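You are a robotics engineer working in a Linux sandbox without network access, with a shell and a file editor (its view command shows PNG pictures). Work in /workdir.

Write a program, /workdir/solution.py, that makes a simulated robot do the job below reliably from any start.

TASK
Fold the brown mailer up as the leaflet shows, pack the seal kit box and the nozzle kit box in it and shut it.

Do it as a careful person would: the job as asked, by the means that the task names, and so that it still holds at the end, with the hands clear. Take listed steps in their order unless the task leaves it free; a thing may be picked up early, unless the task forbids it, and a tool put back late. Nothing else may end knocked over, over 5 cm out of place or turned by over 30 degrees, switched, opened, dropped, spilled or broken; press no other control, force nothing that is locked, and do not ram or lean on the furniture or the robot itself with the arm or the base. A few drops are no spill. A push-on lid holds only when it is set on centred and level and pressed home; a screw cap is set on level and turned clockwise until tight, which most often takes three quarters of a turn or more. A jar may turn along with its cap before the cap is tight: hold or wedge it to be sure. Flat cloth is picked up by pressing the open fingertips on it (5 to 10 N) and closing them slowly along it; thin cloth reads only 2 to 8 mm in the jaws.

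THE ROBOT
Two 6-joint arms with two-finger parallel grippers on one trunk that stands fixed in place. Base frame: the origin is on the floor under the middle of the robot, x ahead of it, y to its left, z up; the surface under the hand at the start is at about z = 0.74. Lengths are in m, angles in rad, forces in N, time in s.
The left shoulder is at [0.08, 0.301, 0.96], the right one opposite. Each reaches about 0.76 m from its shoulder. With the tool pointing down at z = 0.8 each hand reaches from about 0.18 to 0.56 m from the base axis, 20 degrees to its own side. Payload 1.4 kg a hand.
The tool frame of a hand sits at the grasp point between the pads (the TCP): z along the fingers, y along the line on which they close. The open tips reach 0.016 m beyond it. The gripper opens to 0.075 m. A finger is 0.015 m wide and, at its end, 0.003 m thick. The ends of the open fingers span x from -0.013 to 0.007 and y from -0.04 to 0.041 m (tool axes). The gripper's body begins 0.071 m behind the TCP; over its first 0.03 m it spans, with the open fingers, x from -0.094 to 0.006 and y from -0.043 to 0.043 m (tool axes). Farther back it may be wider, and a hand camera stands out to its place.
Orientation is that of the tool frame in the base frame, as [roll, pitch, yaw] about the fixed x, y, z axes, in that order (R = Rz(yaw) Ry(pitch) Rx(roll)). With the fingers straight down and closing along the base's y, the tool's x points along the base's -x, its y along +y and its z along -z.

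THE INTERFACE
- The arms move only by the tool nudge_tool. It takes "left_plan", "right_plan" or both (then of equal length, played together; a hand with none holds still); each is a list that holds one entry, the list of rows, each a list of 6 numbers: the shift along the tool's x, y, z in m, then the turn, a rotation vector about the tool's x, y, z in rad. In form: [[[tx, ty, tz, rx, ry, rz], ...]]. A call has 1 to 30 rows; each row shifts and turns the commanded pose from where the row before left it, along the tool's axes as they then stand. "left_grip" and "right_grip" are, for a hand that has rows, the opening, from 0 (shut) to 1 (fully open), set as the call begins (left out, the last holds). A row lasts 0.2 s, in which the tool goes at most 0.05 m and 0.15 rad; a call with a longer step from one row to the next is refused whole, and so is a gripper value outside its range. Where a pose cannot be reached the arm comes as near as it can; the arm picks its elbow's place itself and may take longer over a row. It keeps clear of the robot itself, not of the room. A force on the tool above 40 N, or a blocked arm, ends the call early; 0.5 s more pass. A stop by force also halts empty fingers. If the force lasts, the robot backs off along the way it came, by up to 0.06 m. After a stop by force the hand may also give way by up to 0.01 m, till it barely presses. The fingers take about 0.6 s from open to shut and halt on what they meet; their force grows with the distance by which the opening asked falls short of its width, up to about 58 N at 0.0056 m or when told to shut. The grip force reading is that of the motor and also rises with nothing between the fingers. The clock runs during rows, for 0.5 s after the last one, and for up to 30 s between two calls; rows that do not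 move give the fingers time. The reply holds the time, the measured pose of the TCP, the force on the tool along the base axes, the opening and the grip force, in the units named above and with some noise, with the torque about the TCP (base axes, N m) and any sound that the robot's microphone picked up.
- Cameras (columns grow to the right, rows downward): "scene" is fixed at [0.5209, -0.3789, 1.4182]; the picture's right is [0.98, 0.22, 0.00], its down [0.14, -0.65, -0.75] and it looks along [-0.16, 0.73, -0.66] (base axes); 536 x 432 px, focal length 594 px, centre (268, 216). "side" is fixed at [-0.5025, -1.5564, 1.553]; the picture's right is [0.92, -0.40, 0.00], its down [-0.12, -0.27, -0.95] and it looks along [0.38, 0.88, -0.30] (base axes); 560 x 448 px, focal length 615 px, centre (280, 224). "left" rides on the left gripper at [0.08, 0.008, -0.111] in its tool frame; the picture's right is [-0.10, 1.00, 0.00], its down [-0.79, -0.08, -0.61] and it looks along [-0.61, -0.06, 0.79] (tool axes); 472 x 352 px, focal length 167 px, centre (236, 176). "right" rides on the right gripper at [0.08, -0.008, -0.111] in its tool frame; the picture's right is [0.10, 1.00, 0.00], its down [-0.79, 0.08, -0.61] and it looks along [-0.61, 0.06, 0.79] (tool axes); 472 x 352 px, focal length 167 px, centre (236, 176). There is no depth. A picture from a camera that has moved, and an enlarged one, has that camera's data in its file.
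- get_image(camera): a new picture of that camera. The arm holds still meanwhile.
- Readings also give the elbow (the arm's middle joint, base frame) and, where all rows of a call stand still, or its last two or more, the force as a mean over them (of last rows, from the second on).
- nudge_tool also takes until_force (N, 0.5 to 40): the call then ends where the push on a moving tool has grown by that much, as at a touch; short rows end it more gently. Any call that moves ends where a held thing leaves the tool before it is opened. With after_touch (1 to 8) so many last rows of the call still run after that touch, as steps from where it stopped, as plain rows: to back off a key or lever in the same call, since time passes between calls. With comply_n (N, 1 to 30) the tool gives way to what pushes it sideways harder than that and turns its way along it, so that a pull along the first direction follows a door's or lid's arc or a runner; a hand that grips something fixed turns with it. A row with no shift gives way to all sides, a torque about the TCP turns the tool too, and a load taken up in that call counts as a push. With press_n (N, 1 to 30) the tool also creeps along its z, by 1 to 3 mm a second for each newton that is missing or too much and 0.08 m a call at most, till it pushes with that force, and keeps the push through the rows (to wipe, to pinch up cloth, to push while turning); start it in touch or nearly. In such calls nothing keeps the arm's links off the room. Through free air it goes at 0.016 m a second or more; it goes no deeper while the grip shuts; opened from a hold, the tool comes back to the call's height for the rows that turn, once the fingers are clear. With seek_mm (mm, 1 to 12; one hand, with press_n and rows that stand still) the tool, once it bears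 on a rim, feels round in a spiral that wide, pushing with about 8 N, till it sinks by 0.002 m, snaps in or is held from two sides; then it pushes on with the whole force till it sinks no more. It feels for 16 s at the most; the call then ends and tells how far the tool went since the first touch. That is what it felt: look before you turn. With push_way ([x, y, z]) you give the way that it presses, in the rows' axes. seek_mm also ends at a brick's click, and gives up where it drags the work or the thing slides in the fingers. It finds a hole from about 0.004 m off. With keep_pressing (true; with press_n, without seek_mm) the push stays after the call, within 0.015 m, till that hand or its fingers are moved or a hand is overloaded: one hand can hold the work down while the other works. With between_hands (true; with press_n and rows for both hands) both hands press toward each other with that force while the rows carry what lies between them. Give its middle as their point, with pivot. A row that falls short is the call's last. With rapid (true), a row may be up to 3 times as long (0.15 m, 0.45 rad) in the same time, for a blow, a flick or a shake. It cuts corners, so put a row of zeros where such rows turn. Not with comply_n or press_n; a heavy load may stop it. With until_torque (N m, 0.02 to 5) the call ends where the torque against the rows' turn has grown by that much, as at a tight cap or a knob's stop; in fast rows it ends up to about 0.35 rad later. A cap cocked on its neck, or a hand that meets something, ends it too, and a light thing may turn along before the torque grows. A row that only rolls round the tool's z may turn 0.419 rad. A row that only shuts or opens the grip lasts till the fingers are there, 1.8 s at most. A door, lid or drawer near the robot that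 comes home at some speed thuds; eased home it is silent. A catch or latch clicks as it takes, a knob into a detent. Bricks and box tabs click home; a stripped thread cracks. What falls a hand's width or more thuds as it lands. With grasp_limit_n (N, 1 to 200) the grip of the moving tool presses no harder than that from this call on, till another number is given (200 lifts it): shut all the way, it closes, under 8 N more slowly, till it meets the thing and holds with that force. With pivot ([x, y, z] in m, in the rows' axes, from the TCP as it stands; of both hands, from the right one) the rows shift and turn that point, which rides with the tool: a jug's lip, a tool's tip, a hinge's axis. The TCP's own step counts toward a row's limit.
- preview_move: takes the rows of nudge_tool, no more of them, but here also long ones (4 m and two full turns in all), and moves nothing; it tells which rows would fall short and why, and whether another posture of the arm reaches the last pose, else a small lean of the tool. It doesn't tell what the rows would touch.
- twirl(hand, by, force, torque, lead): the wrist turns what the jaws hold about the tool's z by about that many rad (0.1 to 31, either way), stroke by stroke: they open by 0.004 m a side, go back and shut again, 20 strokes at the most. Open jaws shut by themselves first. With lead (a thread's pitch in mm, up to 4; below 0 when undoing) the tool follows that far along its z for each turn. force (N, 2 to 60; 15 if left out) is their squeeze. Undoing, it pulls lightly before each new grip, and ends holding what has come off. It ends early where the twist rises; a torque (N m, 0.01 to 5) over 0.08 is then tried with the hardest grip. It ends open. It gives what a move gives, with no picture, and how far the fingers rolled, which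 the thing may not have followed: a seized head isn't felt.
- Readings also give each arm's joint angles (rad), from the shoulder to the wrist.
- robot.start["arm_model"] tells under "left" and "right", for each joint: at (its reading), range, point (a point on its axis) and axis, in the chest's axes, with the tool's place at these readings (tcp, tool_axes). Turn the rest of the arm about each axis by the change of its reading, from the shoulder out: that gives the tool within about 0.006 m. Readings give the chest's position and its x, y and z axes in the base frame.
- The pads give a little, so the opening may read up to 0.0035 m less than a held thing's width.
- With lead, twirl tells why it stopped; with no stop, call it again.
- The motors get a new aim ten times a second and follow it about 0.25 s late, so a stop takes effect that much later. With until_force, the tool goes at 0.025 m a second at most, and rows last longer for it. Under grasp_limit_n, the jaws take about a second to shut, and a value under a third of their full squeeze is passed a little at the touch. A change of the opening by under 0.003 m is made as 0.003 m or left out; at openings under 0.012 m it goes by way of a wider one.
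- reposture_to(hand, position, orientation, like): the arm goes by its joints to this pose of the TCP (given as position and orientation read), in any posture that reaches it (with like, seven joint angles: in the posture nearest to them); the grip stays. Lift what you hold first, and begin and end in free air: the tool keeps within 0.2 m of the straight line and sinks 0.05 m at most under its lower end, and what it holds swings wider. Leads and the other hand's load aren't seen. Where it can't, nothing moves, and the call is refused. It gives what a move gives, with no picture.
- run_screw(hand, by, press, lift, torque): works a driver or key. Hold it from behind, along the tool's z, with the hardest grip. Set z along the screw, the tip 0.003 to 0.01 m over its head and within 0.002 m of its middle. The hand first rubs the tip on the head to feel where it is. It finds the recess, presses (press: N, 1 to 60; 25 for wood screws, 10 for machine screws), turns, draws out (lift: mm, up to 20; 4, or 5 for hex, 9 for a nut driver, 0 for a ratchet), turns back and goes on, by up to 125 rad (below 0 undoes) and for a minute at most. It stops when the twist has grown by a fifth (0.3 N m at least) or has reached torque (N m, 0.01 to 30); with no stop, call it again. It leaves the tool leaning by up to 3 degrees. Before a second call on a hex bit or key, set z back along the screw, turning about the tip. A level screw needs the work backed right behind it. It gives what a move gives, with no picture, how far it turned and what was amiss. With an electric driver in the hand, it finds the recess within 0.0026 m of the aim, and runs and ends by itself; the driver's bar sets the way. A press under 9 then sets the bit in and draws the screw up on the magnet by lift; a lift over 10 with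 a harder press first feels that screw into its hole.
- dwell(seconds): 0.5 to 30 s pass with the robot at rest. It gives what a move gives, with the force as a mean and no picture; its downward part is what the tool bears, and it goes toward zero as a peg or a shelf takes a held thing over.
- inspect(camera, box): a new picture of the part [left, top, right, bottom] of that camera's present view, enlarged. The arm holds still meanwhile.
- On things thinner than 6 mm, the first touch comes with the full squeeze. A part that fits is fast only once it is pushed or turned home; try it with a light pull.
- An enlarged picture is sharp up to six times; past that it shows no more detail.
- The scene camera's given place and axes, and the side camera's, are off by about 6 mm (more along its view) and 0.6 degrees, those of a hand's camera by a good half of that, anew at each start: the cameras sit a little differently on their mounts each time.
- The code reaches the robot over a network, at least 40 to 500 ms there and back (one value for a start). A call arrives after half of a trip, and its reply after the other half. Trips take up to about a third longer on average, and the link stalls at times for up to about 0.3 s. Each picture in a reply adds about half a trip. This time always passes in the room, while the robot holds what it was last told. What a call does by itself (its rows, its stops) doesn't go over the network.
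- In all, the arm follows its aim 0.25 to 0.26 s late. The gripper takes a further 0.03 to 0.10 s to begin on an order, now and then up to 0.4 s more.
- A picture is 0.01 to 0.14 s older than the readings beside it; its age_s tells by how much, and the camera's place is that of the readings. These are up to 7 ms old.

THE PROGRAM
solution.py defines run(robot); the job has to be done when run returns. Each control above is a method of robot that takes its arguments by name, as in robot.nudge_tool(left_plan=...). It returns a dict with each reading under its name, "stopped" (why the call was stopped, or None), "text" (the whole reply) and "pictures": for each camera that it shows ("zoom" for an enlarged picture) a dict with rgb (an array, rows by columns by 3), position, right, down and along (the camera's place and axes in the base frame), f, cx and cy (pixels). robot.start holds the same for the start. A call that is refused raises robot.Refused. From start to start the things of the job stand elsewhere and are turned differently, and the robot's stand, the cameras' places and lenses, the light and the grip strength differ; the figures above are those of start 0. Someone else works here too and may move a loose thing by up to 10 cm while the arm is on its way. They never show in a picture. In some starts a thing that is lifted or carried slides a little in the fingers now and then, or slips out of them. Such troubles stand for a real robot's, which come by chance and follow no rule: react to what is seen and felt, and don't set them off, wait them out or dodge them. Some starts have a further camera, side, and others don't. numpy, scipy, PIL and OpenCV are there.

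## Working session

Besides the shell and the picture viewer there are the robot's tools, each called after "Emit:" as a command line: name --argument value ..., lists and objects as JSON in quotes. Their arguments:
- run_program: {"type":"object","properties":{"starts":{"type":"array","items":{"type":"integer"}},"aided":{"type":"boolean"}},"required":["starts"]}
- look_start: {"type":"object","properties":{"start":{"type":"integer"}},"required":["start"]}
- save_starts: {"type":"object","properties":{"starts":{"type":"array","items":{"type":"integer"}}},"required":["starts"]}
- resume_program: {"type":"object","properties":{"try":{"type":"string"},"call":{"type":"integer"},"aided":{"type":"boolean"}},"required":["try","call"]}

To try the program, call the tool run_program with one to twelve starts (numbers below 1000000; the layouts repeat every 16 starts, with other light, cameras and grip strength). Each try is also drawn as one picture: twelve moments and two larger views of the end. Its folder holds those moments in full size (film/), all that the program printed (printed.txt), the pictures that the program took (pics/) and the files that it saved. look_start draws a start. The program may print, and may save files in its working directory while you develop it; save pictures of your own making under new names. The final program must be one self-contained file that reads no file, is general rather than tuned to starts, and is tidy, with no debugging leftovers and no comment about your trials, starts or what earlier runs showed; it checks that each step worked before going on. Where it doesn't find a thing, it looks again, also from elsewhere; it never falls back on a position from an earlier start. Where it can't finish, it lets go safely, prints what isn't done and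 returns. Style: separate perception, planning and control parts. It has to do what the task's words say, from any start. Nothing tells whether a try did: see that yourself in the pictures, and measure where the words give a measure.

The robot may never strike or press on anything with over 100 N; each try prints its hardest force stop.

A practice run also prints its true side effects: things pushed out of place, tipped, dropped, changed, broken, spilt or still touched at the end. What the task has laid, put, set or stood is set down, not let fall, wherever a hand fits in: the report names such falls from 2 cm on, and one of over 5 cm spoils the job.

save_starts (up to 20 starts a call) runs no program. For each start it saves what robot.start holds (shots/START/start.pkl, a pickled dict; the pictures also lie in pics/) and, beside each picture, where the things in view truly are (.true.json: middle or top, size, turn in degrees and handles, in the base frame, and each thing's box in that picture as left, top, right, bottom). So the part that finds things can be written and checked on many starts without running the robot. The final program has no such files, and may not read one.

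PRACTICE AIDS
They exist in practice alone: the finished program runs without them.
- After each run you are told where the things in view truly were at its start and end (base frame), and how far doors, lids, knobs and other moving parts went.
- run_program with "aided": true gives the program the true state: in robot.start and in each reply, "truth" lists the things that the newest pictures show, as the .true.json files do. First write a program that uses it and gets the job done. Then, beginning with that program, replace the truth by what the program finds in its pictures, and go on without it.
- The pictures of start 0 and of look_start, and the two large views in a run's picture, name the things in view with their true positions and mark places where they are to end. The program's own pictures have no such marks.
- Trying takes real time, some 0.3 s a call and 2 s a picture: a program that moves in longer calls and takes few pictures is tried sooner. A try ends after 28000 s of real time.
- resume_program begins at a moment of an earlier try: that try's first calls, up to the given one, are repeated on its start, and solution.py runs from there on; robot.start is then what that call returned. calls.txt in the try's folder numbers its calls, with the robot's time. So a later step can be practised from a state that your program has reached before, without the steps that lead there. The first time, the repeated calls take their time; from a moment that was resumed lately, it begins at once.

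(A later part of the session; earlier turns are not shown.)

```bash
cd /workdir && cat p/a_base.py p/c_mailer.py p/h_control.py
```

```text
"""Fold the brown mailer, pack the two kit boxes in it and shut it.

Parts: geometry (arms, mailer), perception, planning, control, and the job itself.
Lengths are in mm and angles in degrees, except for joint angles (rad) and at the robot's interface.
A pose is a 4x4 matrix. A hand's pose has the tool's axes and sits midway between the fingertips.
"""
import itertools
import re
from dataclasses import dataclass, field, replace
from functools import cached_property, lru_cache

import cv2
import numpy as np
from scipy import ndimage
from scipy.optimize import least_squares
from scipy.spatial import ConvexHull, cKDTree
from scipy.spatial.transform import Rotation

HANDS = ("left", "right")
OTHER = {"left": "right", "right": "left"}
X, Y, Z = np.eye(3)
TABLE_Z = 740.0


class Trouble(Exception):
    """A step of the job cannot be done or did not work."""


# ======================================================================================
# Geometry: poses and solids. These functions take stacks of poses as well as single ones.
# ======================================================================================

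def vec(*values):
    return np.array(values, float)


def unit(v):
    return v / np.linalg.norm(v, axis=-1, keepdims=True)


def sin(degrees):
    return np.sin(np.radians(degrees))


def cos(degrees):
    return np.cos(np.radians(degrees))


def wrap(degrees, period=360):
    return (degrees + period / 2) % period - period / 2


def heading(degrees):
    return np.stack([cos(degrees), sin(degrees), np.zeros_like(degrees)], -1)


SKEW = np.cross(np.eye(3)[:, None], np.eye(3)).transpose(0, 2, 1).reshape(3, 9)


def rotation(axis, rad):
    """The pose of a turn about a unit axis through the origin."""
    k = (axis @ SKEW).reshape(np.shape(axis)[:-1] + (3, 3))
    rad = np.asarray(rad, float)[..., None, None]
    return pose(axes=np.eye(3) + np.sin(rad) * k + (1 - np.cos(rad)) * (k @ k))


def turn(axis, degrees):
    return rotation(axis, np.radians(degrees))


def from_rotvec(v):
    return pose(axes=cv2.Rodrigues(np.asarray(v, float))[0])


def to_rotvec(p):
    return Rotation.from_matrix(p[..., :3, :3]).as_rotvec()


def pose(point=(0, 0, 0), axes=np.eye(3)):
    result = np.zeros(np.broadcast_shapes(np.shape(point)[:-1], axes.shape[:-2]) + (4, 4))
    result[..., :3, :3], result[..., :3, 3], result[..., 3, 3] = axes[..., :3, :3], point, 1
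    return result


def place_of(p):
    return p[..., :3, 3]


def inverse(p):
    return pose(axes=p.swapaxes(-1, -2)) @ pose(-place_of(p))


def apply(p, points):
    points = np.asarray(points)
    return points @ p[..., :3, :3].swapaxes(-1, -2) + (place_of(p) if points.ndim == 1 else p[..., None, :3, 3])


def on_table(x, y, yaw):
    return pose(np.stack([x, y, np.full(np.shape(x), TABLE_Z)], -1), turn(Z, yaw))


def yaw_of(p):
    return np.degrees(np.arctan2(p[..., 1, 0], p[..., 0, 0]))


def blend(a, b, t):
    return pose(place_of(a + t * (b - a)), a @ from_rotvec(t * to_rotvec(inverse(a) @ b)))


def apart(a, b):
    """Distance and angle between two poses."""
    cosine = ((a * b)[..., :3, :3].sum((-1, -2)) - 1) / 2
    return np.linalg.norm(place_of(a - b), axis=-1), np.degrees(np.arccos(np.clip(cosine, -1, 1)))


def grid(*ranges):
    """Every combination of the given values, one array for each range."""
    return [values.ravel() for values in np.meshgrid(*(np.asarray(r, float) for r in ranges), indexing="ij")]


def along_edges(corners, step, closed=True):
    """Points on a polygon's edges, at most `step` apart."""
    corners = np.asarray(corners, float)
    ends = np.roll(corners, -1, 0) if closed else corners[1:]
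    return np.vstack([np.linspace(a, b, int(np.linalg.norm(b - a) / step) + 1, endpoint=False)
                      for a, b in zip(corners, ends)])


def block(low, high):
    return np.array(list(itertools.product(*zip(low, high))), float)


def rod(start, end, radius):
    start, end = vec(*start), vec(*end)
    way = unit(end - start)
    ring = apply(turn(way, np.arange(22.5, 360, 45)), unit(np.cross(way, X if abs(way[0]) < .8 else Y))) * radius * 1.05
    return np.vstack([start + ring, end + ring])


class Solid:
    """A union of convex pieces, with points on its edges and a table of distances around it."""

    def __init__(self, pieces, step, cell, reach):
        self.hulls, self.cell, self.reach = [ConvexHull(corners) for corners in pieces], cell, reach
        points = []
        for corners, hull in zip(pieces, self.hulls):
            points.append(corners[hull.vertices])
            for face, (simplex, neighbours) in enumerate(zip(hull.simplices, hull.neighbors)):
                for k, other in enumerate(neighbours):
                    if other > face and hull.equations[face, :3] @ hull.equations[other, :3] < .999:
                        points.append(along_edges(corners[np.delete(simplex, k)], step, False)[1:])
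        self.points = np.unique(np.vstack(points).round(1), axis=0)
        self.low = self.points.min(0) - reach - cell

    @cached_property
    def table(self):
        x, y, z = np.ix_(*(np.arange(a, b + self.reach + 2 * self.cell, self.cell, dtype=np.float32)
                           for a, b in zip(self.low, self.points.max(0))))
        table = np.float32(self.reach)
        for hull in self.hulls:
            piece = np.float32(-np.inf)
            for a, b, c, d in np.unique(hull.equations.round(4), axis=0).astype(np.float32):
                piece = np.maximum(piece, a * x + b * y + (c * z + d))
            table = np.minimum(table, piece)
        return table

    def distance(self, places, points):
        """Least signed distance of the points from the solid at each of its places, `reach` at the most."""
        if not len(points):
            return np.full(places.shape[:-2], float(self.reach))
        to_cells = (pose(self.cell / 2 - self.low) @ inverse(places))[..., :3, :].astype(np.float32) / self.cell
        cells = (to_cells @ np.c_[points, np.ones(len(points))].T.astype(np.float32)).astype(np.int32)
        return self.table.ravel()[np.ravel_multi_index(tuple(np.moveaxis(cells, -2, 0)), self.table.shape, "clip")].min(-1)




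# ======================================================================================
# Geometry: the mailer
# Its frame lies on the table under the middle of the floor panel: x to the right, y toward the lid.
# ======================================================================================

BOARD = 3.0
HALF_DEPTH, WALL_HEIGHT = 51.5, 63.1
EAR_X, OUTER_X, TOP_X, INNER_X, INNER_END = 85.0, 88.0, 151.3, 158.0, 218.4
LID_Y, WING_X, TUCK_Y, TUCK_END = 114.6, 76.5, 214.0, 271.0
SIDES = {"left": -1, "right": 1}


@dataclass
class Panel:
    """One stiff panel: its outline on the flat blank and the crease that joins it to its parent."""
    outline: np.ndarray
    parent: str = None
    hinge: tuple = (0, 0)
    outward: tuple = (0, 1)

    def __post_init__(self):
        self.outline = np.array(self.outline, float)
        if cv2.contourArea(self.outline.astype(np.float32), True) < 0:
            self.outline = self.outline[::-1]
        self.out, self.pivot = vec(*self.outward, 0), vec(*self.hinge, BOARD / 2)
        self.axis = np.cross(self.out, Z)
        lattice = np.stack(grid(*[np.arange(-120, 120, 6)] * 2), 1) @ turn(Z, 17)[:2, :2] + self.outline.mean(0)
        inside = [p for p in lattice if cv2.pointPolygonTest(self.outline.astype(np.float32), p, True) > 2]
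        flat = np.vstack([along_edges(self.outline, 4), np.reshape(inside, (-1, 2))])
        self.points = np.c_[flat, np.full(len(flat), BOARD / 2)]

    def covers(self, points):
        """Whether these points of the flat blank lie within the panel's hull."""
        sides = ConvexHull(self.outline).equations
        return (points @ sides[:, :2].T + sides[:, 2] < 0).all(-1)

    def fold(self, angle):
        return pose(self.pivot) @ turn(self.axis, angle) @ pose(-self.pivot)


def symmetric(half):
    return half + [(-x, y) for x, y in reversed(half)]


def make_panels():
    notch = [(11, -LID_Y), (9.5, -109.1), (5.5, -105.1), (.1, -103.6)]
    panels = {
        "floor": Panel(symmetric([(OUTER_X, -HALF_DEPTH), (OUTER_X, HALF_DEPTH)])),
        "front": Panel(symmetric([(85.3, -HALF_DEPTH), (85.3, -LID_Y)] + notch), "floor", (0, -HALF_DEPTH), (0, -1)),
        "back": Panel(symmetric([(85.3, HALF_DEPTH), (85.3, LID_Y), (77.5, LID_Y)]), "floor", (0, HALF_DEPTH)),
        "lid": Panel(symmetric([(77.5, LID_Y), (77.5, 117.6), (77.5, 208), (77.5, 214.5), (72.3, 214.5)]), "back", (0, LID_Y)),
        "tuck": Panel(symmetric([(72.3, 214.5), (72.3, 250), (70.6, 257.5), (66, 264.5), (58.8, 269.3),
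                                 (51.5, TUCK_END)]), "lid", (0, TUCK_Y))}
    ear = vec((85.3, 54.7), (131.8, 54.7), (131.8, 96.5), (107, 111), (85.3, 112.3))
    wing = vec((77.5, 117.6), (84, 118.1), (92.5, 120.7), (103.7, 127.7), (113, 136), (121.8, 146.5),
               (130.6, 159.5), (130.6, 188.5), (77.5, 208))
    outer = vec((OUTER_X, -53), (TOP_X, -53), (TOP_X, -48.6), (TOP_X, 48.6), (TOP_X, 53), (OUTER_X, 53))
    top = vec((TOP_X, -48.6), (INNER_X, -48.3), (INNER_X, 48.3), (TOP_X, 48.6))
    inner = vec((INNER_X, -48.3), (INNER_END, -45.6), (INNER_END, -10.5), (221.2, -8), (221.2, 8),
                (INNER_END, 10.5), (INNER_END, 45.6), (INNER_X, 48.3))
    for side, s in SIDES.items():
        for name, outline, parent, hinge_x in [
                ("front ear", ear * (1, -1), "front", EAR_X), ("back ear", ear, "back", EAR_X),
                ("wing", wing, "lid", WING_X), ("outer", outer, "floor", OUTER_X),
                ("top", top, side + " outer", TOP_X), ("inner", inner, side + " top", INNER_X)]:
            panels[f"{side} {name}"] = Panel(outline * (s, 1), parent, (s * hinge_x, 0), (s, 0))
    return panels


PANELS = make_panels()


def panel_poses(angles):
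    """Where each panel of the flat blank has gone at these crease angles, in the mailer's frame."""
    poses = {"floor": np.eye(4)}
    for name, panel in PANELS.items():
        if panel.parent:
            angle = angles.get(name, 0)
            poses[name] = poses[panel.parent] @ panel.fold(angle) if angle else poses[panel.parent]
    return poses


def card_points(angles, names=PANELS):
    poses = panel_poses(angles)
    return np.vstack([np.zeros((0, 3))] + [apply(poses[name], PANELS[name].points) for name in names])


# ======================================================================================
# Control
# ======================================================================================

@dataclass
class Way:
    """A true pose for a hand in the base frame, and the force that its point `at` is to exert there."""
    tool: np.ndarray
    force: np.ndarray = field(default_factory=lambda: np.zeros(3))
    at: np.ndarray = field(default_factory=lambda: np.zeros(3))

    def toward(self, other, t):
        return Way(blend(self.tool, other.tool, t), self.force + t * (other.force - self.force),
                   self.at + t * (other.at - self.at))


class Arms:
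    """Moves the hands along true poses and keeps the newest readings."""
    MOST_LEAD = (95, 18)    # a command farther ahead of the hand than this counts as a blocked arm

    def __init__(self, robot):
        self.robot, self.reading = robot, robot.start
        self.models = {hand: ArmModel(hand, inverse(self.read(hand)) @ picture_pose(robot.start["pictures"][hand]))
                       for hand in HANDS}
        self.aim = {hand: self.read(hand) for hand in HANDS}
        self.last = {hand: Way(self.tool(hand)) for hand in HANDS}

    def call(self, name, **arguments):
        try:
            reply = getattr(self.robot, name)(**arguments)
        except self.robot.Refused as reason:
            raise Trouble(f"{name} was refused: {reason}") from None
        if "left_position" in reply:
            self.reading = reply
        return reply

    def read(self, hand):
        axes = Rotation.from_euler("xyz", self.reading[hand + "_orientation"]).as_matrix()
        return pose(np.multiply(self.reading[hand + "_position"], 1000), axes) @ pose(TCP_TO_TIP * Z)

    def joints(self, hand):
        return solve(hand, self.read(hand))

    def tool(self, hand):
        return self.models[hand].tool(self.joints(hand))

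    def opening(self, hand):
        return self.reading[hand + "_gripper_width"] * 1000

    def points(self, hand):
        return parts_points(arm_parts(hand, solve(hand, self.tool(hand)), self.opening(hand)))

    def wait(self, seconds):
        self.call("dwell", seconds=seconds)

    def move(self, ways, step=8, swing=7, rest=0, openings=None, **options):
        """Leads each hand through its list of ways, by `step` mm and `swing` degrees a row at the most."""
        rows = {hand: [] for hand in ways}
        for number in range(max(map(len, ways.values()))):
            goals = {hand: path[min(number, len(path) - 1)] for hand, path in ways.items()}
            count = 1 + int(max(max(*np.divide(apart(self.last[hand].tool, goal.tool), (step, swing)),
                                    np.linalg.norm(goal.force - self.last[hand].force) / 5) for hand, goal in goals.items()))
            for hand, goal in goals.items():
                rows[hand] += [self.last[hand].toward(goal, (k + 1) / count) for k in range(count)]
                self.last[hand] = goal
        rows = {hand: path + path[-1:] * rest for hand, path in rows.items()}
        grips = {hand + "_grip": float(np.clip(width / FULL_OPENING, 0, 1)) for hand, width in (openings or {}).items()}
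        done, total, stops = 0, max(map(len, rows.values())), 0
        while done < total:
            plans = {hand + "_plan": [[self.row(hand, way) for way in path[done:done + 30]]] for hand, path in rows.items()}
            reply = self.call("nudge_tool", **plans, **(grips if done == 0 else {}), **options)
            for hand in HANDS:
                if reply["stopped"] or f"{hand} hand out of reach" in reply["text"]:
                    self.aim[hand] = self.read(hand)
            if not reply["stopped"]:
                done += 30
            elif "left the tool" in reply["stopped"] and stops < 3:
                done, total, stops = done + int(re.search(r"row (\d+)", reply["stopped"])[1]) - 1, total + 1, stops + 1
                rows = {hand: (rows.get(hand, []) + [self.last[hand]] * total)[:total] for hand in HANDS}
            else:
                self.last = {hand: Way(self.tool(hand)) for hand in HANDS}
                raise Trouble(f"a move ended early: {reply['stopped']}")

    def row(self, hand, way):
        """The next row of a plan: the step of the commanded TCP toward this way."""
        to_tcp = pose(-TCP_TO_TIP * Z)
        q = self.models[hand].command(way.tool)
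        lead = give(hand, q, way.force, way.at)
        lead /= max(1, *np.divide(apart(forward(hand, q), forward(hand, q + lead)), self.MOST_LEAD))
        goal = forward(hand, np.clip(q + lead, JOINT_LOW + (.02, .02, .3, .02, .02, .02), JOINT_HIGH - .02))
        change = inverse(self.aim[hand] @ to_tcp) @ goal @ to_tcp
        shift, swing = place_of(change), to_rotvec(change)
        shift, swing = shift * 49 / max(np.linalg.norm(shift), 49), swing * .149 / max(np.linalg.norm(swing), .149)
        self.aim[hand] = self.aim[hand] @ to_tcp @ pose(shift, from_rotvec(swing)) @ inverse(to_tcp)
        return [*(shift / 1000).tolist(), *swing.tolist()]

    def grip(self, hand, opening, force=200, rest=3):
        self.move({hand: [self.last[hand]]}, rest=rest, openings={hand: opening}, grasp_limit_n=force)

    def travel(self, hand, goal, opening, scene, load=None):
        """Takes a hand through free air to a pose. Its opening changes on the way, unless it carries a load."""
        def router(width):
            return Router(hand, width, scene, self.points(OTHER[hand]), load)

        def withdraw(width):
            corners = router(width).way_out(solve(hand, self.last[hand].tool))
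            if len(corners) > 1:
                self.move({hand: [Way(forward(hand, q)) for q in corners[1:]]}, step=12)

        withdraw(self.opening(hand))
        if not load and abs(opening - self.opening(hand)) > 3:
            withdraw(max(opening, self.opening(hand)))
            self.grip(hand, opening, rest=2)
        through, arrive = router(opening).route(solve(hand, self.last[hand].tool), solve(hand, goal))
        self.move({hand: thin_out(list(through), 25, 7)}, step=25)
        if len(arrive) > 1:
            self.move({hand: [Way(tool) for tool in arrive[1:]]}, step=10)


def thin_out(tools, step, swing):
    """Ways through just as many of the poses as keep them within a row of each other."""
    kept = [tools[0]]
    for before, tool in zip(tools, tools[1:]):
        if max(np.divide(apart(kept[-1], tool), (step, swing))) >= 1 and kept[-1] is not before:
            kept.append(before)
    return [Way(tool) for tool in kept + [tools[-1]]]


def picture_pose(picture):
    u, _, v = np.linalg.svd(np.c_[picture["right"], picture["down"], picture["along"]])
    return pose(np.multiply(picture["position"], 1000), u @ v)
```

```bash
cd /workdir && cat p/b_arm.py p/d_calib.py p/f_plan.py dev/harness.py; cat b.py sh.py dry.py; cat dev/dbg.py
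```

```text
# ======================================================================================
# Geometry: the arms
# ======================================================================================

SHOULDER = {"left": vec(60, 300, 960), "right": vec(60, -300, 960)}
MIRROR = {"left": -1, "right": 1}
UPPER_ARM, FOREARM, WRIST_DROP = 264.0, vec(245, 0, 60), 74.0
TCP_TO_TIP = 16.0
TIP_TO_WRIST = vec(-44, 0, -166.3 - TCP_TO_TIP)
TOOL_DOWN = turn(Y, 180)
JOINT_LOW = vec(-2.583, -1.535, .035, -1.535, .035, -2.059)
JOINT_HIGH = vec(3.019, 2.059, 3.054, 1.535, 3.106, 2.059)
JOINT_STIFFNESS = vec(80, 80, 80, 10, 10, 10) * 1000      # N mm / rad
FULL_OPENING = 75.0
TIP_HALF_WIDTH, TIP_THICKNESS = 6.0, 2.3


def links(hand, q, stretch=(0, 0)):
    """Poses of the upper arm, the forearm, the wrist and the hand at joint angles q."""
    s, q = MIRROR[hand], np.moveaxis(q, -1, 0)
    upper = pose(SHOULDER[hand]) @ rotation(Z, s * q[0]) @ pose(20 * X) @ rotation(Y, q[1])
    fore = upper @ pose((UPPER_ARM + stretch[0]) * Z) @ rotation(Y, q[2] - np.pi / 2)
    wrist = fore @ pose(FOREARM + stretch[1] * X) @ rotation(Y, q[3] - np.pi / 2) @ pose(-WRIST_DROP * Z)
    tool = wrist @ rotation(X, -s * (q[4] - np.pi / 2)) @ rotation(Z, -s * q[5]) @ TOOL_DOWN @ pose(-TIP_TO_WRIST)
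    return upper, fore, wrist, tool


def forward(hand, q):
    return links(hand, q)[3]


def solve(hand, target):
    """Joint angles for a hand pose."""
    s = MIRROR[hand]
    w = np.moveaxis(apply(target, TIP_TO_WRIST) - SHOULDER[hand], -1, 0)
    swing = np.arctan2(w[1], w[0])
    m = np.moveaxis(rotation(Z, -swing) @ target @ TOOL_DOWN, (-2, -1), (0, 1))
    lean, pitch, roll = -np.arcsin(np.clip(m[1, 2], -1, 1)), np.arctan2(m[0, 2], m[2, 2]), np.arctan2(m[1, 0], m[1, 1])
    out, up = np.hypot(w[0], w[1]) - 20 + WRIST_DROP * np.sin(pitch), w[2] + WRIST_DROP * np.cos(pitch)
    fore = np.linalg.norm(FOREARM)
    bend = np.arccos(np.clip((out ** 2 + up ** 2 - UPPER_ARM ** 2 - fore ** 2) / (2 * UPPER_ARM * fore), -1, 1))
    q1 = np.arctan2(out, up) - np.arctan2(fore * np.sin(bend), UPPER_ARM + fore * np.cos(bend))
    q2 = bend + np.arctan2(FOREARM[2], FOREARM[0])
    return np.stack([s * swing, q1, q2, pitch + np.pi - q1 - q2, np.pi / 2 - s * lean, -s * roll], -1)


def joint_margin(q):
    """How far the joints are from their limits and the elbow from straight (rad; below 0: out of reach)."""
    return np.minimum(np.minimum(q - JOINT_LOW, JOINT_HIGH - q).min(-1), (q[..., 2] - .45) / 2)


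def joint_axes(hand, q):
    """Directions of the six joint axes, a point on each, and the hand's pose."""
    s = MIRROR[hand]
    upper, fore, wrist, tool = links(hand, q)
    side = upper[:3, 1]
    axes = np.array([s * Z, side, side, side, -s * wrist[:3, 0], s * tool[:3, 2]])
    points = np.array([SHOULDER[hand], place_of(upper), place_of(fore), apply(fore, FOREARM), place_of(wrist), place_of(wrist)])
    return axes, points, tool


def give(hand, q, force, at):
    """How far the soft joints yield when this point of the hand exerts this force."""
    axes, points, tool = joint_axes(hand, q)
    return np.cross(axes, apply(tool, at) - points) @ force / JOINT_STIFFNESS


def gravity_torque(hand, q):
    """The joints' load in N m."""
    axes, o, tool = joint_axes(hand, q)
    masses = [(1.2, (o[1] + o[2]) / 2, 2), (1.0, (o[2] + o[3]) / 2, 3), (.45, (o[3] + o[4]) / 2, 4),
              (.4, o[4], 5), (.7, apply(tool, (-40, 0, -106)), 6)]
    torque = np.zeros(6)
    for mass, centre, carried_by in masses:
        lever = (centre - o[:carried_by]) / 1000
        torque[:carried_by] += 9.81 * mass * (lever[:, 0] * axes[:carried_by, 1] - lever[:, 1] * axes[:carried_by, 0])
    return torque


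def finger_pieces():
    """A finger, its pad in the plane y = 0 and its back toward +y."""
    def slab(outline):
        thickness = np.interp([-z for _, z in outline], [0, 31, 82], [TIP_THICKNESS, 7.5, 21])
        return np.array([(x, y, z) for (x, z), t in zip(outline, thickness) for y in (0, t)])
    return [slab([(6.3, 0), (-6, 0), (-31, -31), (6.3, -31)]),
            slab([(6.3, -31), (-31, -31), (-63, -63), (-63, -87), (6.3, -87)]),
            slab([(-63, -63), (-94, -73), (-94, -87), (-63, -87)])]


def palm_pieces(hand):
    y = -8 * MIRROR[hand]
    return [block((-94, -43, -117), (6, 43, -87)), rod((-44, 0, -116), (-44, 0, -211), 29),
            block((-94, -10, -146), (-73, 10, -116)), block((72, y - 14, -150), (102, y + 14, -120)),
            block((-15, y - 5, -146), (80, y + 5, -130))]


FINGER = Solid(finger_pieces(), 20, 1, 30)
PALM = {hand: Solid(palm_pieces(hand), 25, 2.5, 60) for hand in HANDS}
WRIST = Solid([rod((8, 0, 0), (70, 0, 0), 29), block((20, -30, 0), (50, 30, 74)), rod((0, -35, 74), (0, 35, 74), 32)], 40, 4, 60)
FORE = Solid([rod((0, -40, 0), (0, 40, 0), 40), rod((30, 0, 58), (245, 0, 60), 30)], 40, 4, 60)
TRUNK_FRONT, TRUNK_TOP = 152.0, 853.0


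def finger_parts(tool, opening):
    """Solids with their places."""
    shift = pose(np.multiply.outer(opening / 2, Y))
    return [(FINGER, tool @ shift), (FINGER, tool @ np.diag([1., -1, 1, 1]) @ shift)]


def arm_parts(hand, q, opening):
    """Two fingers, the palm, the wrist and the forearm."""
    _, fore, wrist, tool = links(hand, q)
    return finger_parts(tool, opening) + [(PALM[hand], tool), (WRIST, wrist), (FORE, fore)]


def parts_points(parts):
    return np.concatenate([apply(places, solid.points) for solid, places in parts], -2)


def parts_distance(parts, points):
    return np.min([solid.distance(places, points) for solid, places in parts], 0)


# ======================================================================================
# Perception: where the hands truly are
# ======================================================================================

class ArmModel:
    """Maps an arm's readings to the true pose of its hand and camera, and true poses to commands.

    Parameters: joint offsets (6), shift (3) and tilt (2) of the shoulder, link lengths (2), sag per load (4),
    play in the wrist (2), shift (3) and turn (3) of the camera on its mount.
    """
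    USUAL = np.r_[[0] * 10, -.012, -1.7, -2, .0005, 0, .004, .003, .002, .001, [0] * 6]
    SPREAD = np.r_[[.05] * 6, [12] * 3, [.015] * 2, 2, 2, .001, .001, .003, .004, .0015, .0015, [4] * 3, [.006] * 3]
    LAG = vec(.0018, .0006, .0006, .0006, .001, 0)

    def __init__(self, hand, mount):
        self.hand, self.mount, self.values = hand, mount, self.USUAL.copy()

    def tool(self, q, values=None, load=None):
        v = self.values if values is None else values
        load = gravity_torque(self.hand, q) if load is None else load
        q = q + v[:6]
        q[..., 1:5] += v[13:17] * (load[..., 1:5] - (7, 5, 0, 0))
        q[..., 3:5] += v[17:19] * np.tanh(load[..., 3:5] / .03)
        base = pose(SHOULDER[self.hand] + v[6:9]) @ rotation(X, v[9]) @ rotation(Y, v[10]) @ pose(-SHOULDER[self.hand])
        return base @ links(self.hand, q, v[11:13])[3]

    def camera(self, q, values=None, load=None):
        v = self.values if values is None else values
        return self.tool(q, v, load) @ pose(v[19:22]) @ self.mount @ from_rotvec(v[22:25])

    def command(self, target):
        """The joint readings at which the hand is truly at this pose."""
        aim = target
        for _ in range(4):
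            q = solve(self.hand, aim)
            aim = forward(self.hand, q) @ inverse(self.tool(q)) @ target
        return solve(self.hand, aim)


# ======================================================================================
# Planning: what is where, and clear ways for the arms
# ======================================================================================

class Ground:
    """Heights of whatever stands round the work place, as a map of the table's plane."""
    CELL, LOW, SHAPE = 10.0, vec(-200, -900), (130, 180)

    def __init__(self, heights, table):
        self.heights, self.table = heights, table
        self.tops = np.full(self.SHAPE, -1000.0)
        for cells, drop in ((1, 0), (2, 15), (3, 40)):
            spread = cv2.dilate(heights, cv2.getStructuringElement(cv2.MORPH_ELLIPSE, (2 * cells + 1,) * 2))
            self.tops = np.maximum(self.tops, np.where(spread > 0, TABLE_Z + spread - drop, -1000))

    @classmethod
    def centres(cls):
        return np.stack(np.indices(cls.SHAPE), -1) * cls.CELL + cls.LOW

    def at(self, values, points):
        cells = np.rint((points[..., :2] - self.LOW) / self.CELL).astype(int)
        return values.ravel()[np.ravel_multi_index((cells[..., 0], cells[..., 1]), self.SHAPE, "clip")]

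    def clearance(self, points):
        return (points[..., 2] - self.at(self.tops, points)).min(-1)


@dataclass
class Scene:
    """The mailer's pose and crease angles, what lies in it (points in its frame), and the surroundings."""
    mailer: np.ndarray
    angles: dict
    ground: Ground
    contents: np.ndarray = field(default_factory=lambda: np.zeros((0, 3)))

    def points(self):
        return apply(self.mailer, np.vstack([card_points(self.angles), self.contents]))


def room_clearance(parts, ground):
    """Room left between an arm and the table, the things on it and the robot's own trunk."""
    fingers, rest = parts_points(parts[:2]), parts_points(parts[2:])
    both = np.concatenate([fingers, rest], -2)
    trunk = np.maximum(both[..., 0] - TRUNK_FRONT, both[..., 2] - TRUNK_TOP).min(-1) - 20
    return np.minimum(np.minimum(trunk, rest[..., 2].min(-1) - TABLE_Z - 4), ground.clearance(both))


def arm_gap(parts, other):
    """Room left between an arm and the points of the other one, beyond what the robot insists on."""
    return np.minimum(parts_distance(parts[:2], other) - 12, parts_distance(parts[2:], other) - 30)


class Router:
    """Finds ways through free air for one arm while everything else stands still."""
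    ROOM = 12

    def __init__(self, hand, opening, scene, other_arm, load=None):
        self.hand, self.opening, self.ground, self.other_arm = hand, opening, scene.ground, other_arm
        self.card, self.load = scene.points(), load
        self.random = np.random.default_rng(0)

    def clearance(self, q, stride=3):
        parts = arm_parts(self.hand, q, self.opening)
        room = [parts_distance(parts, self.card[::stride]) - BOARD / 2, room_clearance(parts, self.ground) + 8,
                arm_gap(parts, self.other_arm) + 8, place_of(parts[2][1])[..., 2] - TABLE_Z,
                np.where(joint_margin(q) > .05, np.inf, -100)]
        if self.load:
            solid, grip = self.load
            places = parts[2][1] @ grip
            points = apply(places, solid.points)
            room += [solid.distance(places, self.card[::stride]), self.ground.clearance(points),
                     points[..., 2].min(-1) - TABLE_Z]
        return np.min(room, 0)

    def way_out(self, q, bends=2):
        """Corner points of the way from a tight place into free air that keeps the most room, in few straight pieces."""
        tool, steps = forward(self.hand, q), np.arange(0, 160, 6.0)
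        here = self.clearance(q[None], 1)[0]
        if here > self.ROOM + 3:
            return [q]
        ways = vec(*[(0, 0, -1)] + [way for way in itertools.product((0, 1, -1), (0, 1, -1), (-3, -1.2, -.3)) if any(way[:2])])
        ways = np.vstack([unit(ways) @ tool[:3, :3].T, Z])
        paths = solve(self.hand, pose(ways[:, None] * steps[:, None]) @ tool)
        room = np.array([self.clearance(path, 1) for path in paths])
        least = np.minimum.accumulate(np.c_[room[:, 1], room[:, 1:]], 1)
        score = np.minimum(least - here, 2) - .004 * steps - .1 * np.linalg.norm(ways - ways[0], axis=1)[:, None]
        usable = least > min(here - 1.5, 3)
        done = usable & (room > self.ROOM + 3)
        if done.any():
            return [q, paths.reshape(-1, 6)[np.where(done, score, -np.inf).argmax()]]
        usable[:, :2] = False
        if not bends or not usable.any():
            raise Trouble(f"the {self.hand} hand has no clear way in or out")
        return [q] + self.way_out(paths.reshape(-1, 6)[np.where(usable, score + room + .05 * steps, -np.inf).argmax()], bends - 1)

    @staticmethod
    def line(a, b):
        return np.linspace(a, b, int(np.abs((b - a) * (5, 5, 4, 3, 2.5, 1.2)).sum() * 6) + 2)

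    def free(self, a, b):
        return self.clearance(self.line(a, b)).min() > self.ROOM

    def connect(self, start, goal):
        """Corner points of a way between two postures, found by growing a tree from each."""
        if self.free(start, goal):
            return [start, goal]
        trees = [[(start, None)], [(goal, None)]]
        for attempt in range(1200):
            aim = start + self.random.random() * (goal - start) + self.random.normal(0, .25 + attempt / 1500, 6)
            ends = []
            for tree in trees[::1 if attempt % 2 else -1]:
                near = min(tree, key=lambda node: np.abs(node[0] - aim).sum())
                line = self.line(near[0], aim)
                reached = np.argmin(np.r_[self.clearance(line)[1:] > self.ROOM, False])
                if not reached:
                    break
                tree.append((line[reached], near))
                ends.append(line[reached])
                aim = ends[0]
            if len(ends) == 2 and np.allclose(*ends):
                return self.shorten(self.branch(trees[0][-1])[::-1] + self.branch(trees[1][-1])[1:])
        raise Trouble(f"the {self.hand} arm has no clear way")

    @staticmethod
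    def branch(node):
        return [node[0]] + (Router.branch(node[1]) if node[1] else [])

    def shorten(self, corners):
        for _ in range(3):
            points = [p for a, b in zip(corners, corners[1:]) for p in np.linspace(a, b, 3, endpoint=False)] + corners[-1:]
            corners, at = points[:1], 0
            while at < len(points) - 1:
                at = next((k for k in range(len(points) - 1, at + 1, -1) if self.free(points[at], points[k])), at + 1)
                corners.append(points[at])
        return corners

    def route(self, start, goal):
        """Hand poses for the way through free air, and for the way in to the goal."""
        leave, arrive = self.way_out(start), self.way_out(goal)[::-1]
        corners = self.connect(leave[-1], arrive[0])
        through = leave + [q for a, b in zip(corners, corners[1:]) for q in self.line(a, b)[1:]]
        return forward(self.hand, np.array(through)), forward(self.hand, np.array(arrive))


# ======================================================================================
# Planning: choosing among ways to make a stroke
# ======================================================================================

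@dataclass
class Strokes:
    """Candidates for one stroke of a hand, in the mailer's frame. Axis 0 counts candidates, axis 1 stations.

    `states` are the crease angles at each station. The fingertips may touch the panels in `touched`,
    and the whole fingers those in `held`.
    """
    tools: np.ndarray
    openings: np.ndarray
    states: list
    cost: np.ndarray
    touched: tuple = ()
    held: tuple = ()
    notes: dict = field(default_factory=dict)

    def __post_init__(self):
        self.openings = np.broadcast_to(self.openings, self.tools.shape[:2]).astype(float)
        self.cost = np.broadcast_to(self.cost, len(self.tools)).astype(float)

    def __len__(self):
        return len(self.tools)

    def __getitem__(self, which):
        return replace(self, tools=self.tools[which], openings=self.openings[which], cost=self.cost[which],
                       notes={name: values[which] for name, values in self.notes.items()})

    def keep(self, room, least, enough, weight):
        """Drops the candidates with too little room and charges the others for what they lack."""
        return replace(self, cost=self.cost + weight * (1 - np.minimum(room / enough, 1)) ** 2)[room >= least]

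    def __add__(self, other):
        def both(a, b):
            return np.concatenate([a, b])
        return replace(self, tools=both(self.tools, other.tools), openings=both(self.openings, other.openings),
                       cost=both(self.cost, other.cost), notes={name: both(self.notes[name], other.notes[name]) for name in self.notes})

    def first_notes(self):
        return {name: values[0] for name, values in self.notes.items()}

    def best(self, count):
        return self[np.argsort(self.cost)[:count]]


def clear_of_card(strokes, hand, contents):
    """The candidates whose hand touches the card only where it should."""
    room = np.full(len(strokes), np.inf)
    for station in np.argsort(-np.abs(np.arange(len(strokes.states)) - len(strokes.states) / 2)):
        alive = np.flatnonzero(room >= 1)
        state = strokes.states[station]
        others = [name for name in PANELS if name not in strokes.touched + strokes.held]
        apart_from, touched = np.vstack([card_points(state, others), contents]), card_points(state, strokes.touched)
        everything = np.vstack([card_points(state), contents])[::3]
        for some in np.array_split(alive, len(alive) // 200 + 1) if len(alive) else ():
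            tools = strokes.tools[some, station]
            fingers = finger_parts(tools, strokes.openings[some, station])
            tips = cKDTree(np.vstack([place_of(places) for _, places in fingers]))
            near = np.vstack([apart_from[tips.query(apart_from, distance_upper_bound=125)[0] < 125],
                              touched[tips.query(touched)[0] > 18]])
            room[some] = np.min([room[some], parts_distance(fingers, near) - BOARD / 2,
                                 (PALM[hand].distance(tools, everything) - BOARD / 2) * .6 - 1], 0)
    return strokes.keep(room, 1, 8, 3)


def within_reach(strokes, hand, mailer):
    margin = joint_margin(solve(hand, mailer @ strokes.tools)).min(1)
    return strokes.keep(margin, .08, .3, 1.5)


def clear_of_room(strokes, hand, scene):
    parts = arm_parts(hand, solve(hand, scene.mailer @ strokes.tools), strokes.openings)
    return strokes.keep(room_clearance(parts, scene.ground).min(1), 0, 15, 1.5)


def arm_clear_of_card(strokes, hand, scene):
    room = np.full(len(strokes), np.inf)
    for station, state in enumerate(strokes.states):
        parts = arm_parts(hand, solve(hand, scene.mailer @ strokes.tools[:, station]), 0.0)
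        room = np.minimum(room, parts_distance(parts[3:], apply(scene.mailer, card_points(state)[::5])))
    return strokes.keep(room, 8, 20, 1)


def feasible(strokes, hand, scene):
    """The candidates that this arm can make, cheapest first."""
    strokes = clear_of_room(within_reach(strokes, hand, scene.mailer), hand, scene)
    return arm_clear_of_card(clear_of_card(strokes, hand, scene.contents).best(300), hand, scene).best(300)


def swept_points(strokes, hand, mailer, until=None):
    """Points on the arm through the stations of the first candidate."""
    parts = arm_parts(hand, solve(hand, mailer @ strokes.tools[0, :until]), strokes.openings[0, :until])
    return parts_points(parts).reshape(-1, 3)


def clear_of_arm(strokes, hand, mailer, other_arm):
    parts = arm_parts(hand, solve(hand, mailer @ strokes.tools[:, 0]), strokes.openings[:, 0])
    return strokes.keep(arm_gap(parts, other_arm), 0, 20, 1.5)


# ---------------- development harness (aided) ----------------
import pickle,base64,zlib,time,traceback
np.set_printoptions(precision=1,suppress=True,linewidth=200,legacy='1.25')
LOG=open('log.txt','w')
def log(*a): print(*[round(float(x),2) if isinstance(x,(float,np.floating)) else x for x in a],file=LOG,flush=True)
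TNAME={'front wall':'front','back wall':'back','lid':'lid','tuck flap':'tuck'}
for _s in SIDES: TNAME.update({f'{_s} front ear':f'{_s} front ear',f'{_s} back ear':f'{_s} back ear',f'{_s} outer wall':f'{_s} outer',f'{_s} wall top':f'{_s} top',f'{_s} inner wall':f'{_s} inner',f'{_s} lid wing':f'{_s} wing'})
def short(n): return ''.join(w[0] for w in n.split()) if ' ' in n else n
class Dev:
    c=(0,70,80); half=210; n=0; k=0; things={}; tilt=0; cams={}
_call=Arms.call
def call(self,name,**kw):
    r=_call(self,name,**kw); Dev.n+=1
    extra=[l for l in r['text'].split('\n') if not l.startswith(('time','left_','right_','chest','stops so')) and 'joints allow' not in l]
    if extra and name in('nudge_tool','dwell'): log('   !',Dev.n,' | '.join(extra)[:300])
    return r
Arms.call=call
def absorb(truth,scene):
    pts=[];M=None
    for t in truth:
        n=t['name']
        if n=='brown mailer': M=t
        elif n[13:] in TNAME:
            p=TNAME[n[13:]]; scene.angles[p]=t['now']
            if p in('front','back','left outer','right outer','left top','right top','lid','tuck'): pts.append((p,np.array(t['pivot'])*1000))
        elif 'mailer' not in n and 'centre' in t: Dev.things[n if 'kit' in n else n+str(np.round(t['centre'][:2],2))]=t
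    if M is None: return
    P=panel_poses(scene.angles); Dev.tilt=M['tilt']
    A=np.array([[0,0,0]]+[apply(P[p],PANELS[p].pivot) for p,_ in pts]); B=np.array([np.array(M['centre'])*1000]+[b for _,b in pts])
    x=least_squares(lambda x:np.r_[(apply(on_table(*x),A)-B)[:,:2].ravel(),wrap(x[2]-M['yaw'])],[*B[0,:2],M['yaw']],loss='soft_l1').x
    scene.mailer=on_table(*x)
def true_ground(kits=True):
    C=Ground.centres(); H=np.zeros(Ground.SHAPE)
    for n,t in Dev.things.items():
        if 'leaflet' in n or 'kit' in n and t['foot_top_z'][0]>.7415: continue
        d=(C-np.array(t['centre'][:2])*1000)@turn(Z,t['yaw'])[:2,:2]
        H[(abs(d)<np.array(t['size'][:2])*500+3).all(-1)]=t['foot_top_z'][1]*1000-740
    u=C@unit(vec(1,-1)); H=np.maximum(H,np.clip((u-LEAF)*3.5,0,270))
    return Ground(H,u>LEAF-455)
LEAF=630
def look(self):
    tr=[]
    for c in Dev.cams: tr+=self.arms.call('get_image',camera=c)['truth']
    T,f,W,H=Dev.cams['scene']; d=apply(inverse(T)@self.scene.mailer,vec(0,30,50)); u=vec(W,H)/2+f*d[:2]/d[2]; hw=f*150/d[2]
    tr+=self.arms.call('inspect',camera='scene',box=[int(max(0,u[0]-hw)),int(max(0,u[1]-hw*.8)),int(min(W,u[0]+hw)),int(min(H,u[1]+hw*.8))])['truth']
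    absorb(tr,self.scene); self.scene.ground=true_ground()
def info(self,lab=''):
    a=self.arms; Mi=inverse(self.scene.mailer)
    log(f'[{Dev.n}]',lab,*[f"{h[0].upper()} {place_of(Mi@a.tool(h))} err{Mi[:3,:3]@place_of(a.tool(h)-a.last[h].tool)} F{Mi[:3,:3]@a.reading[h+'_contact_force']} w{a.opening(h):.1f}" for h in HANDS if a.tool(h)[2,3]<990])
def snap(self,lab,cams=('side',),c=None,half=None):
    c,half=c or Dev.c,half or Dev.half
    self.info(lab); sc=Scene(self.scene.mailer,{},None); tr=[]
    for cam in cams:
        if cam in HANDS: r=self.arms.call('get_image',camera=cam); im=r['pictures'][cam]['rgb']
        else:
            T,f,W,H=Dev.cams[cam]; d=apply(inverse(T)@self.scene.mailer,vec(*c)); u=vec(W,H)/2+f*d[:2]/d[2]; hw=f*half/d[2]
            r=self.arms.call('inspect',camera=cam,box=[int(max(0,u[0]-hw)),int(max(0,u[1]-hw*.8)),int(min(W,u[0]+hw)),int(min(H,u[1]+hw*.8))]); im=r['pictures']['zoom']['rgb']
        im=cv2.resize(im,(480,384),interpolation=cv2.INTER_AREA); cv2.putText(im,f'{Dev.n} {lab}',(4,18),0,.6,(255,255,0),2)
        cv2.imwrite(f's{Dev.k:03d}.png',im[...,::-1]); Dev.k+=1; tr+=r.get('truth',[])
    absorb(tr,sc); D=inverse(self.scene.mailer)@sc.mailer
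    log('      ',f'dM={np.r_[place_of(D)[:2],yaw_of(D)]} tilt={Dev.tilt}',' '.join(f'{short(k)}={v:.0f}' for k,v in sc.angles.items() if abs(v)>.9))
def save(self,name):
    a=self.arms
    pickle.dump(dict(n=Dev.n,things=Dev.things,cams=Dev.cams,aim=a.aim,last={h:w.__dict__ for h,w in a.last.items()},models={h:m.__dict__ for h,m in a.models.items()},
        mailer=self.scene.mailer,angles=self.scene.angles,contents=self.scene.contents,w={h:a.opening(h) for h in HANDS}),open(name+'.st','wb'))
    M=self.scene.mailer; log('SAVED',name,'call',Dev.n,'mailer',np.r_[place_of(M)[:2],yaw_of(M)])
Job.look,Job.info,Job.snap,Job.save=look,info,snap,save
def setup(robot):
    if STATE:
        d=pickle.loads(zlib.decompress(base64.b64decode(STATE))); a=Arms.__new__(Arms); a.robot,a.reading=robot,robot.start
        Dev.n,Dev.things,Dev.cams=d['n'],d['things'],d['cams']; a.aim=d['aim']; a.last={h:Way(**w) for h,w in d['last'].items()}; a.models={}
        for h,m in d['models'].items(): a.models[h]=ArmModel(h,None); a.models[h].__dict__.update(m)
        j=Job(a,Scene(d['mailer'],d['angles'],true_ground(),d['contents']))
        if 'left_position' not in a.reading: a.wait(.5)
        return j
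    a=Arms(robot)
    for h in HANDS:
        x,cp,cR=map(np.array,MODELS[h]); x[6:9]*=1000; x[11:13]*=1000; x[19:22]*=1000
        a.models[h]=ArmModel(h,pose(cp*1000-16*Z,cR)); a.models[h].values=x; a.last[h]=Way(a.tool(h))
    Dev.cams={k:(picture_pose(p),p['f'],p['rgb'].shape[1],p['rgb'].shape[0]) for k,p in robot.start['pictures'].items() if k not in HANDS}
    s=Scene(None,dict.fromkeys(PANELS,0.),None); absorb(robot.start['truth'],s); s.ground=true_ground()
    return Job(a,s)
def run(robot):
    j=setup(robot); t=time.time()
    try: main(j)
    except Exception as e: log('ABORT',traceback.format_exc()[-500:] if not isinstance(e,Trouble) else e); j.snap('abort',('side','scene'))
    log('took',time.time()-t)
def zoom(self,lab,cam,c,half):
    """close view round mailer-frame point c, with any camera"""
    if cam in HANDS:
        T=self.arms.models[cam].camera(self.arms.joints(cam)); f,W,H=167,472,352
    else: T,f,W,H=Dev.cams[cam]
    d=apply(inverse(T)@self.scene.mailer,vec(*c)); u=vec(W,H)/2+f*d[:2]/d[2]; hw=f*half/d[2]
    r=self.arms.call('inspect',camera=cam,box=[int(max(0,u[0]-hw)),int(max(0,u[1]-hw*.8)),int(min(W,u[0]+hw)),int(min(H,u[1]+hw*.8))]); im=r['pictures']['zoom']['rgb']
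    im=cv2.resize(im,(480,384),interpolation=cv2.INTER_AREA); cv2.putText(im,f'{Dev.n} {lab}',(4,18),0,.6,(255,255,0),2)
    cv2.imwrite(f's{Dev.k:03d}.png',im[...,::-1]); Dev.k+=1
    log('      ',' '.join(f"{short(TNAME[t['name'][13:]])}={t['now']:.1f}" for t in r.get('truth',[]) if t['name'][13:] in TNAME and abs(t['now'])>.5))
Job.zoom=zoom
def tips(self,hand,lab=''):
    a=self.arms; T=inverse(self.scene.mailer)@a.tool(hand); w=a.opening(hand)
    log(f'[{Dev.n}]',lab,'tips',apply(T,(0,w/2,0)),apply(T,(0,-w/2,0)),'z',T[:3,2]*57.3,'w',w,'g',a.reading[hand+'_grasp_force'],'F',np.array(a.reading[hand+'_contact_force']))
Job.tips=tips
#!/usr/bin/env python3
"""b.py EXP [state] : p/*.py + dev/harness.py + dev/EXP.py -> solution.py"""
import sys,pickle,base64,zlib,py_compile,glob,os
src=''.join(open(f).read() for f in sorted(glob.glob('/workdir/p/[a-z]_*.py')))
S=pickle.load(open('/workdir/w/models.pkl','rb')); st=int(os.environ.get('ST',9))
src+='MODELS='+repr({h:[a.tolist() for a in S[st,h]] for h in('left','right')})+'\n'
src+='STATE='+(repr(base64.b64encode(zlib.compress(open(sys.argv[2],'rb').read()))) if len(sys.argv)>2 else 'None')+'\n'
open('/workdir/solution.py','w').write(src+open('/workdir/dev/harness.py').read()+open(f'/workdir/dev/{sys.argv[1]}.py').read()); py_compile.compile('/workdir/solution.py',doraise=True)
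#!/usr/bin/env python3
import sys,glob,cv2,numpy as np
d=sorted(glob.glob('/workdir/runs/*'))[-1]; print(d)
try: print(open(d+'/log.txt').read()[-9000:])
except Exception as e: print(e)
f=sorted(glob.glob(d+'/s[0-9]*.png')); n=int(sys.argv[1]) if len(sys.argv)>1 else 4
if len(sys.argv)>2: f=eval('f['+sys.argv[2]+']')
if f:
    ims=[cv2.imread(x) for x in f]; ims+=[ims[0]*0]*(-len(ims)%n)
    im=np.vstack([np.hstack(ims[i:i+n]) for i in range(0,len(ims),n)]); k=min(1,1500/max(im.shape[:2]))
    cv2.imwrite('/workdir/w/a.png',cv2.resize((255*(im/255.)**.8).astype('u1'),None,fx=k,fy=k,interpolation=cv2.INTER_AREA))
#!/usr/bin/env python3
"""kinematic dry run of solution.py (card does not move unless EXPECT sets it)"""
import sys,pickle,os
os.chdir('/tmp'); exec(compile(open('/workdir/solution.py').read(),'/workdir/solution.py','exec'))
sys.path.insert(0,'/workdir/w'); import truth
class Fake:
    class Refused(Exception): pass
    def __init__(s,st):
        s.start=pickle.load(open(f'/workdir/shots/{st}/start.pkl','rb')); s.start['truth']=list(truth.things(st).values()); s.w={h:.075 for h in HANDS}
        s.c={h:pose(np.array(s.start[h+'_position'])*1000,Rotation.from_euler('xyz',s.start[h+'_orientation']).as_matrix()) for h in HANDS}
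        if STATE:
            d=pickle.loads(zlib.decompress(base64.b64decode(STATE))); s.c={h:d['aim'][h]@pose(-16*Z) for h in HANDS}; s.w={h:w/1000 for h,w in d['w'].items()}; s.start.update(s.rep())
    def rep(s):
        r={'truth':[],'stopped':None,'text':'time','pictures':{k:{'rgb':np.zeros((10,10,3),'u1')} for k in('zoom','left','right','scene','side')}}
        for h in HANDS: r.update({h+'_position':place_of(s.c[h])/1000,h+'_orientation':Rotation.from_matrix(s.c[h][:3,:3]).as_euler('xyz'),h+'_contact_force':[0,0,0],h+'_moment':[0,0,0],h+'_gripper_width':s.w[h],h+'_grasp_force':0})
        return r
    def nudge_tool(s,**k):
        for h in HANDS:
            if h+'_grip' in k: s.w[h]=k[h+'_grip']*.075
            for row in k.get(h+'_plan',[[]])[0]: s.c[h]=s.c[h]@pose(np.array(row[:3])*1000,from_rotvec(row[3:]))
        return s.rep()
    def __getattr__(s,n): return lambda **k: s.rep()
DRY=True
run(Fake(int(os.environ.get('ST',9))))
print(''.join(l for l in open('/tmp/log.txt') if not l.startswith(('[','     '))))
def why(st,scene):
    for h in HANDS:
        a=within_reach(st,h,scene.mailer); b=clear_of_room(a,h,scene) if len(a) else a; c=clear_of_card(b,h,scene.contents) if len(b) else b; d=arm_clear_of_card(c.best(300),h,scene) if len(c) else c
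        log(h,len(st),'card-only',len(clear_of_card(st,h,scene.contents)),'reach',len(a),'room',len(b),'card',len(c),'arm',len(d))
def main(j):
    log(j.scene.angles); why(ear_presses('left',j.scene.angles),j.scene)
```

```bash
cd /workdir && tail -n 20 dev/e1.py dev/e2.py dev/e3.py dev/e4.py; tail -5 runs/029_start9/log.txt
```

```text
==> dev/e1.py <==
BH=('floor','back','left outer','right outer','left back ear','right back ear')
def main(j):
    j.park('left','right'); j.look(); A=j.scene.angles
    j.roll_up(Roll('front',63.1,(-60,-40,40,60),52,140,('floor','front'))); j.save('front')
    j.carry(on_table(420,-100,-132)); j.save('carried')
    j.roll_up(Roll('back',59.7,(-108,-104,104,108),48,72,BH)); j.save('rolled')
    j.swing_back(watch=4); j.save('back')

==> dev/e2.py <==
def main(j):
    j.roll_up(Roll('tuck',57,(-35,0,35),50,140,('lid','tuck')),wait=6); j.save('tuck')
    if j.scene.angles['tuck']>50 or 'DRY' in globals(): j.hoist(); j.save('back')

==> dev/e3.py <==
def main(j):
    Dev.c,Dev.half=(0,0,60),150
    j.carry(on_table(400,-10,-90)); j.save('carried')
    for name in ('left front ear','right front ear','left back ear','right back ear'):
        s=SIDES[name.split()[0]]; y=-1 if 'front' in name else 1
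        spots=[(-s*x,yy,x/200) for x in(0,40,70) for yy in(-15,0)]+[(-s*120,-10,.8)]
        j.sweep(Sweep(name,((s*120,68*y),(s*120,78*y)),0,140),spots)
    j.park(*HANDS); j.snap('ears',('side','scene')); j.save('ears')

==> dev/e4.py <==
def main(j):
    Dev.c,Dev.half=(0,0,60),150
    for name in ('left back ear','right back ear','right front ear','left front ear'):
        s=SIDES[name.split()[0]]; y=-1 if 'front' in name else 1
        spots=[(-s*x,-5,3,x/200) for x in(35,70)]+[(-s*125,-10,3,.6)]
        j.sweep(Sweep(name,((s*122,66*y),(s*122,76*y)),140,dict(j.scene.angles)),spots)
    j.park(*HANDS); j.snap('ears',('side','scene')); j.save('ears')
    Dev.c,Dev.half=(90,0,60),130
    j.wrap_side('right',[(-x,-5,3,x/200) for x in(35,70)]+[(-125,-10,3,.6)],1); j.park(*HANDS); j.snap('side',('side','scene')); j.save('right')
       dM=[0.3 0.1 0.1] tilt=0 front=80 rfe=-1 lfe=-1
[104] released R [ 10.2  95.3 219.2] err[-0.1 -3.7 -3.9] F[-3.2  1.5  0.5] w26.0
       dM=[ 0. -0.  0.] tilt=0 front=80 rfe=-1 lfe=-1
SAVED back call 105 mailer [ 390.4  -41.8 -138.1]
took 106.84
```

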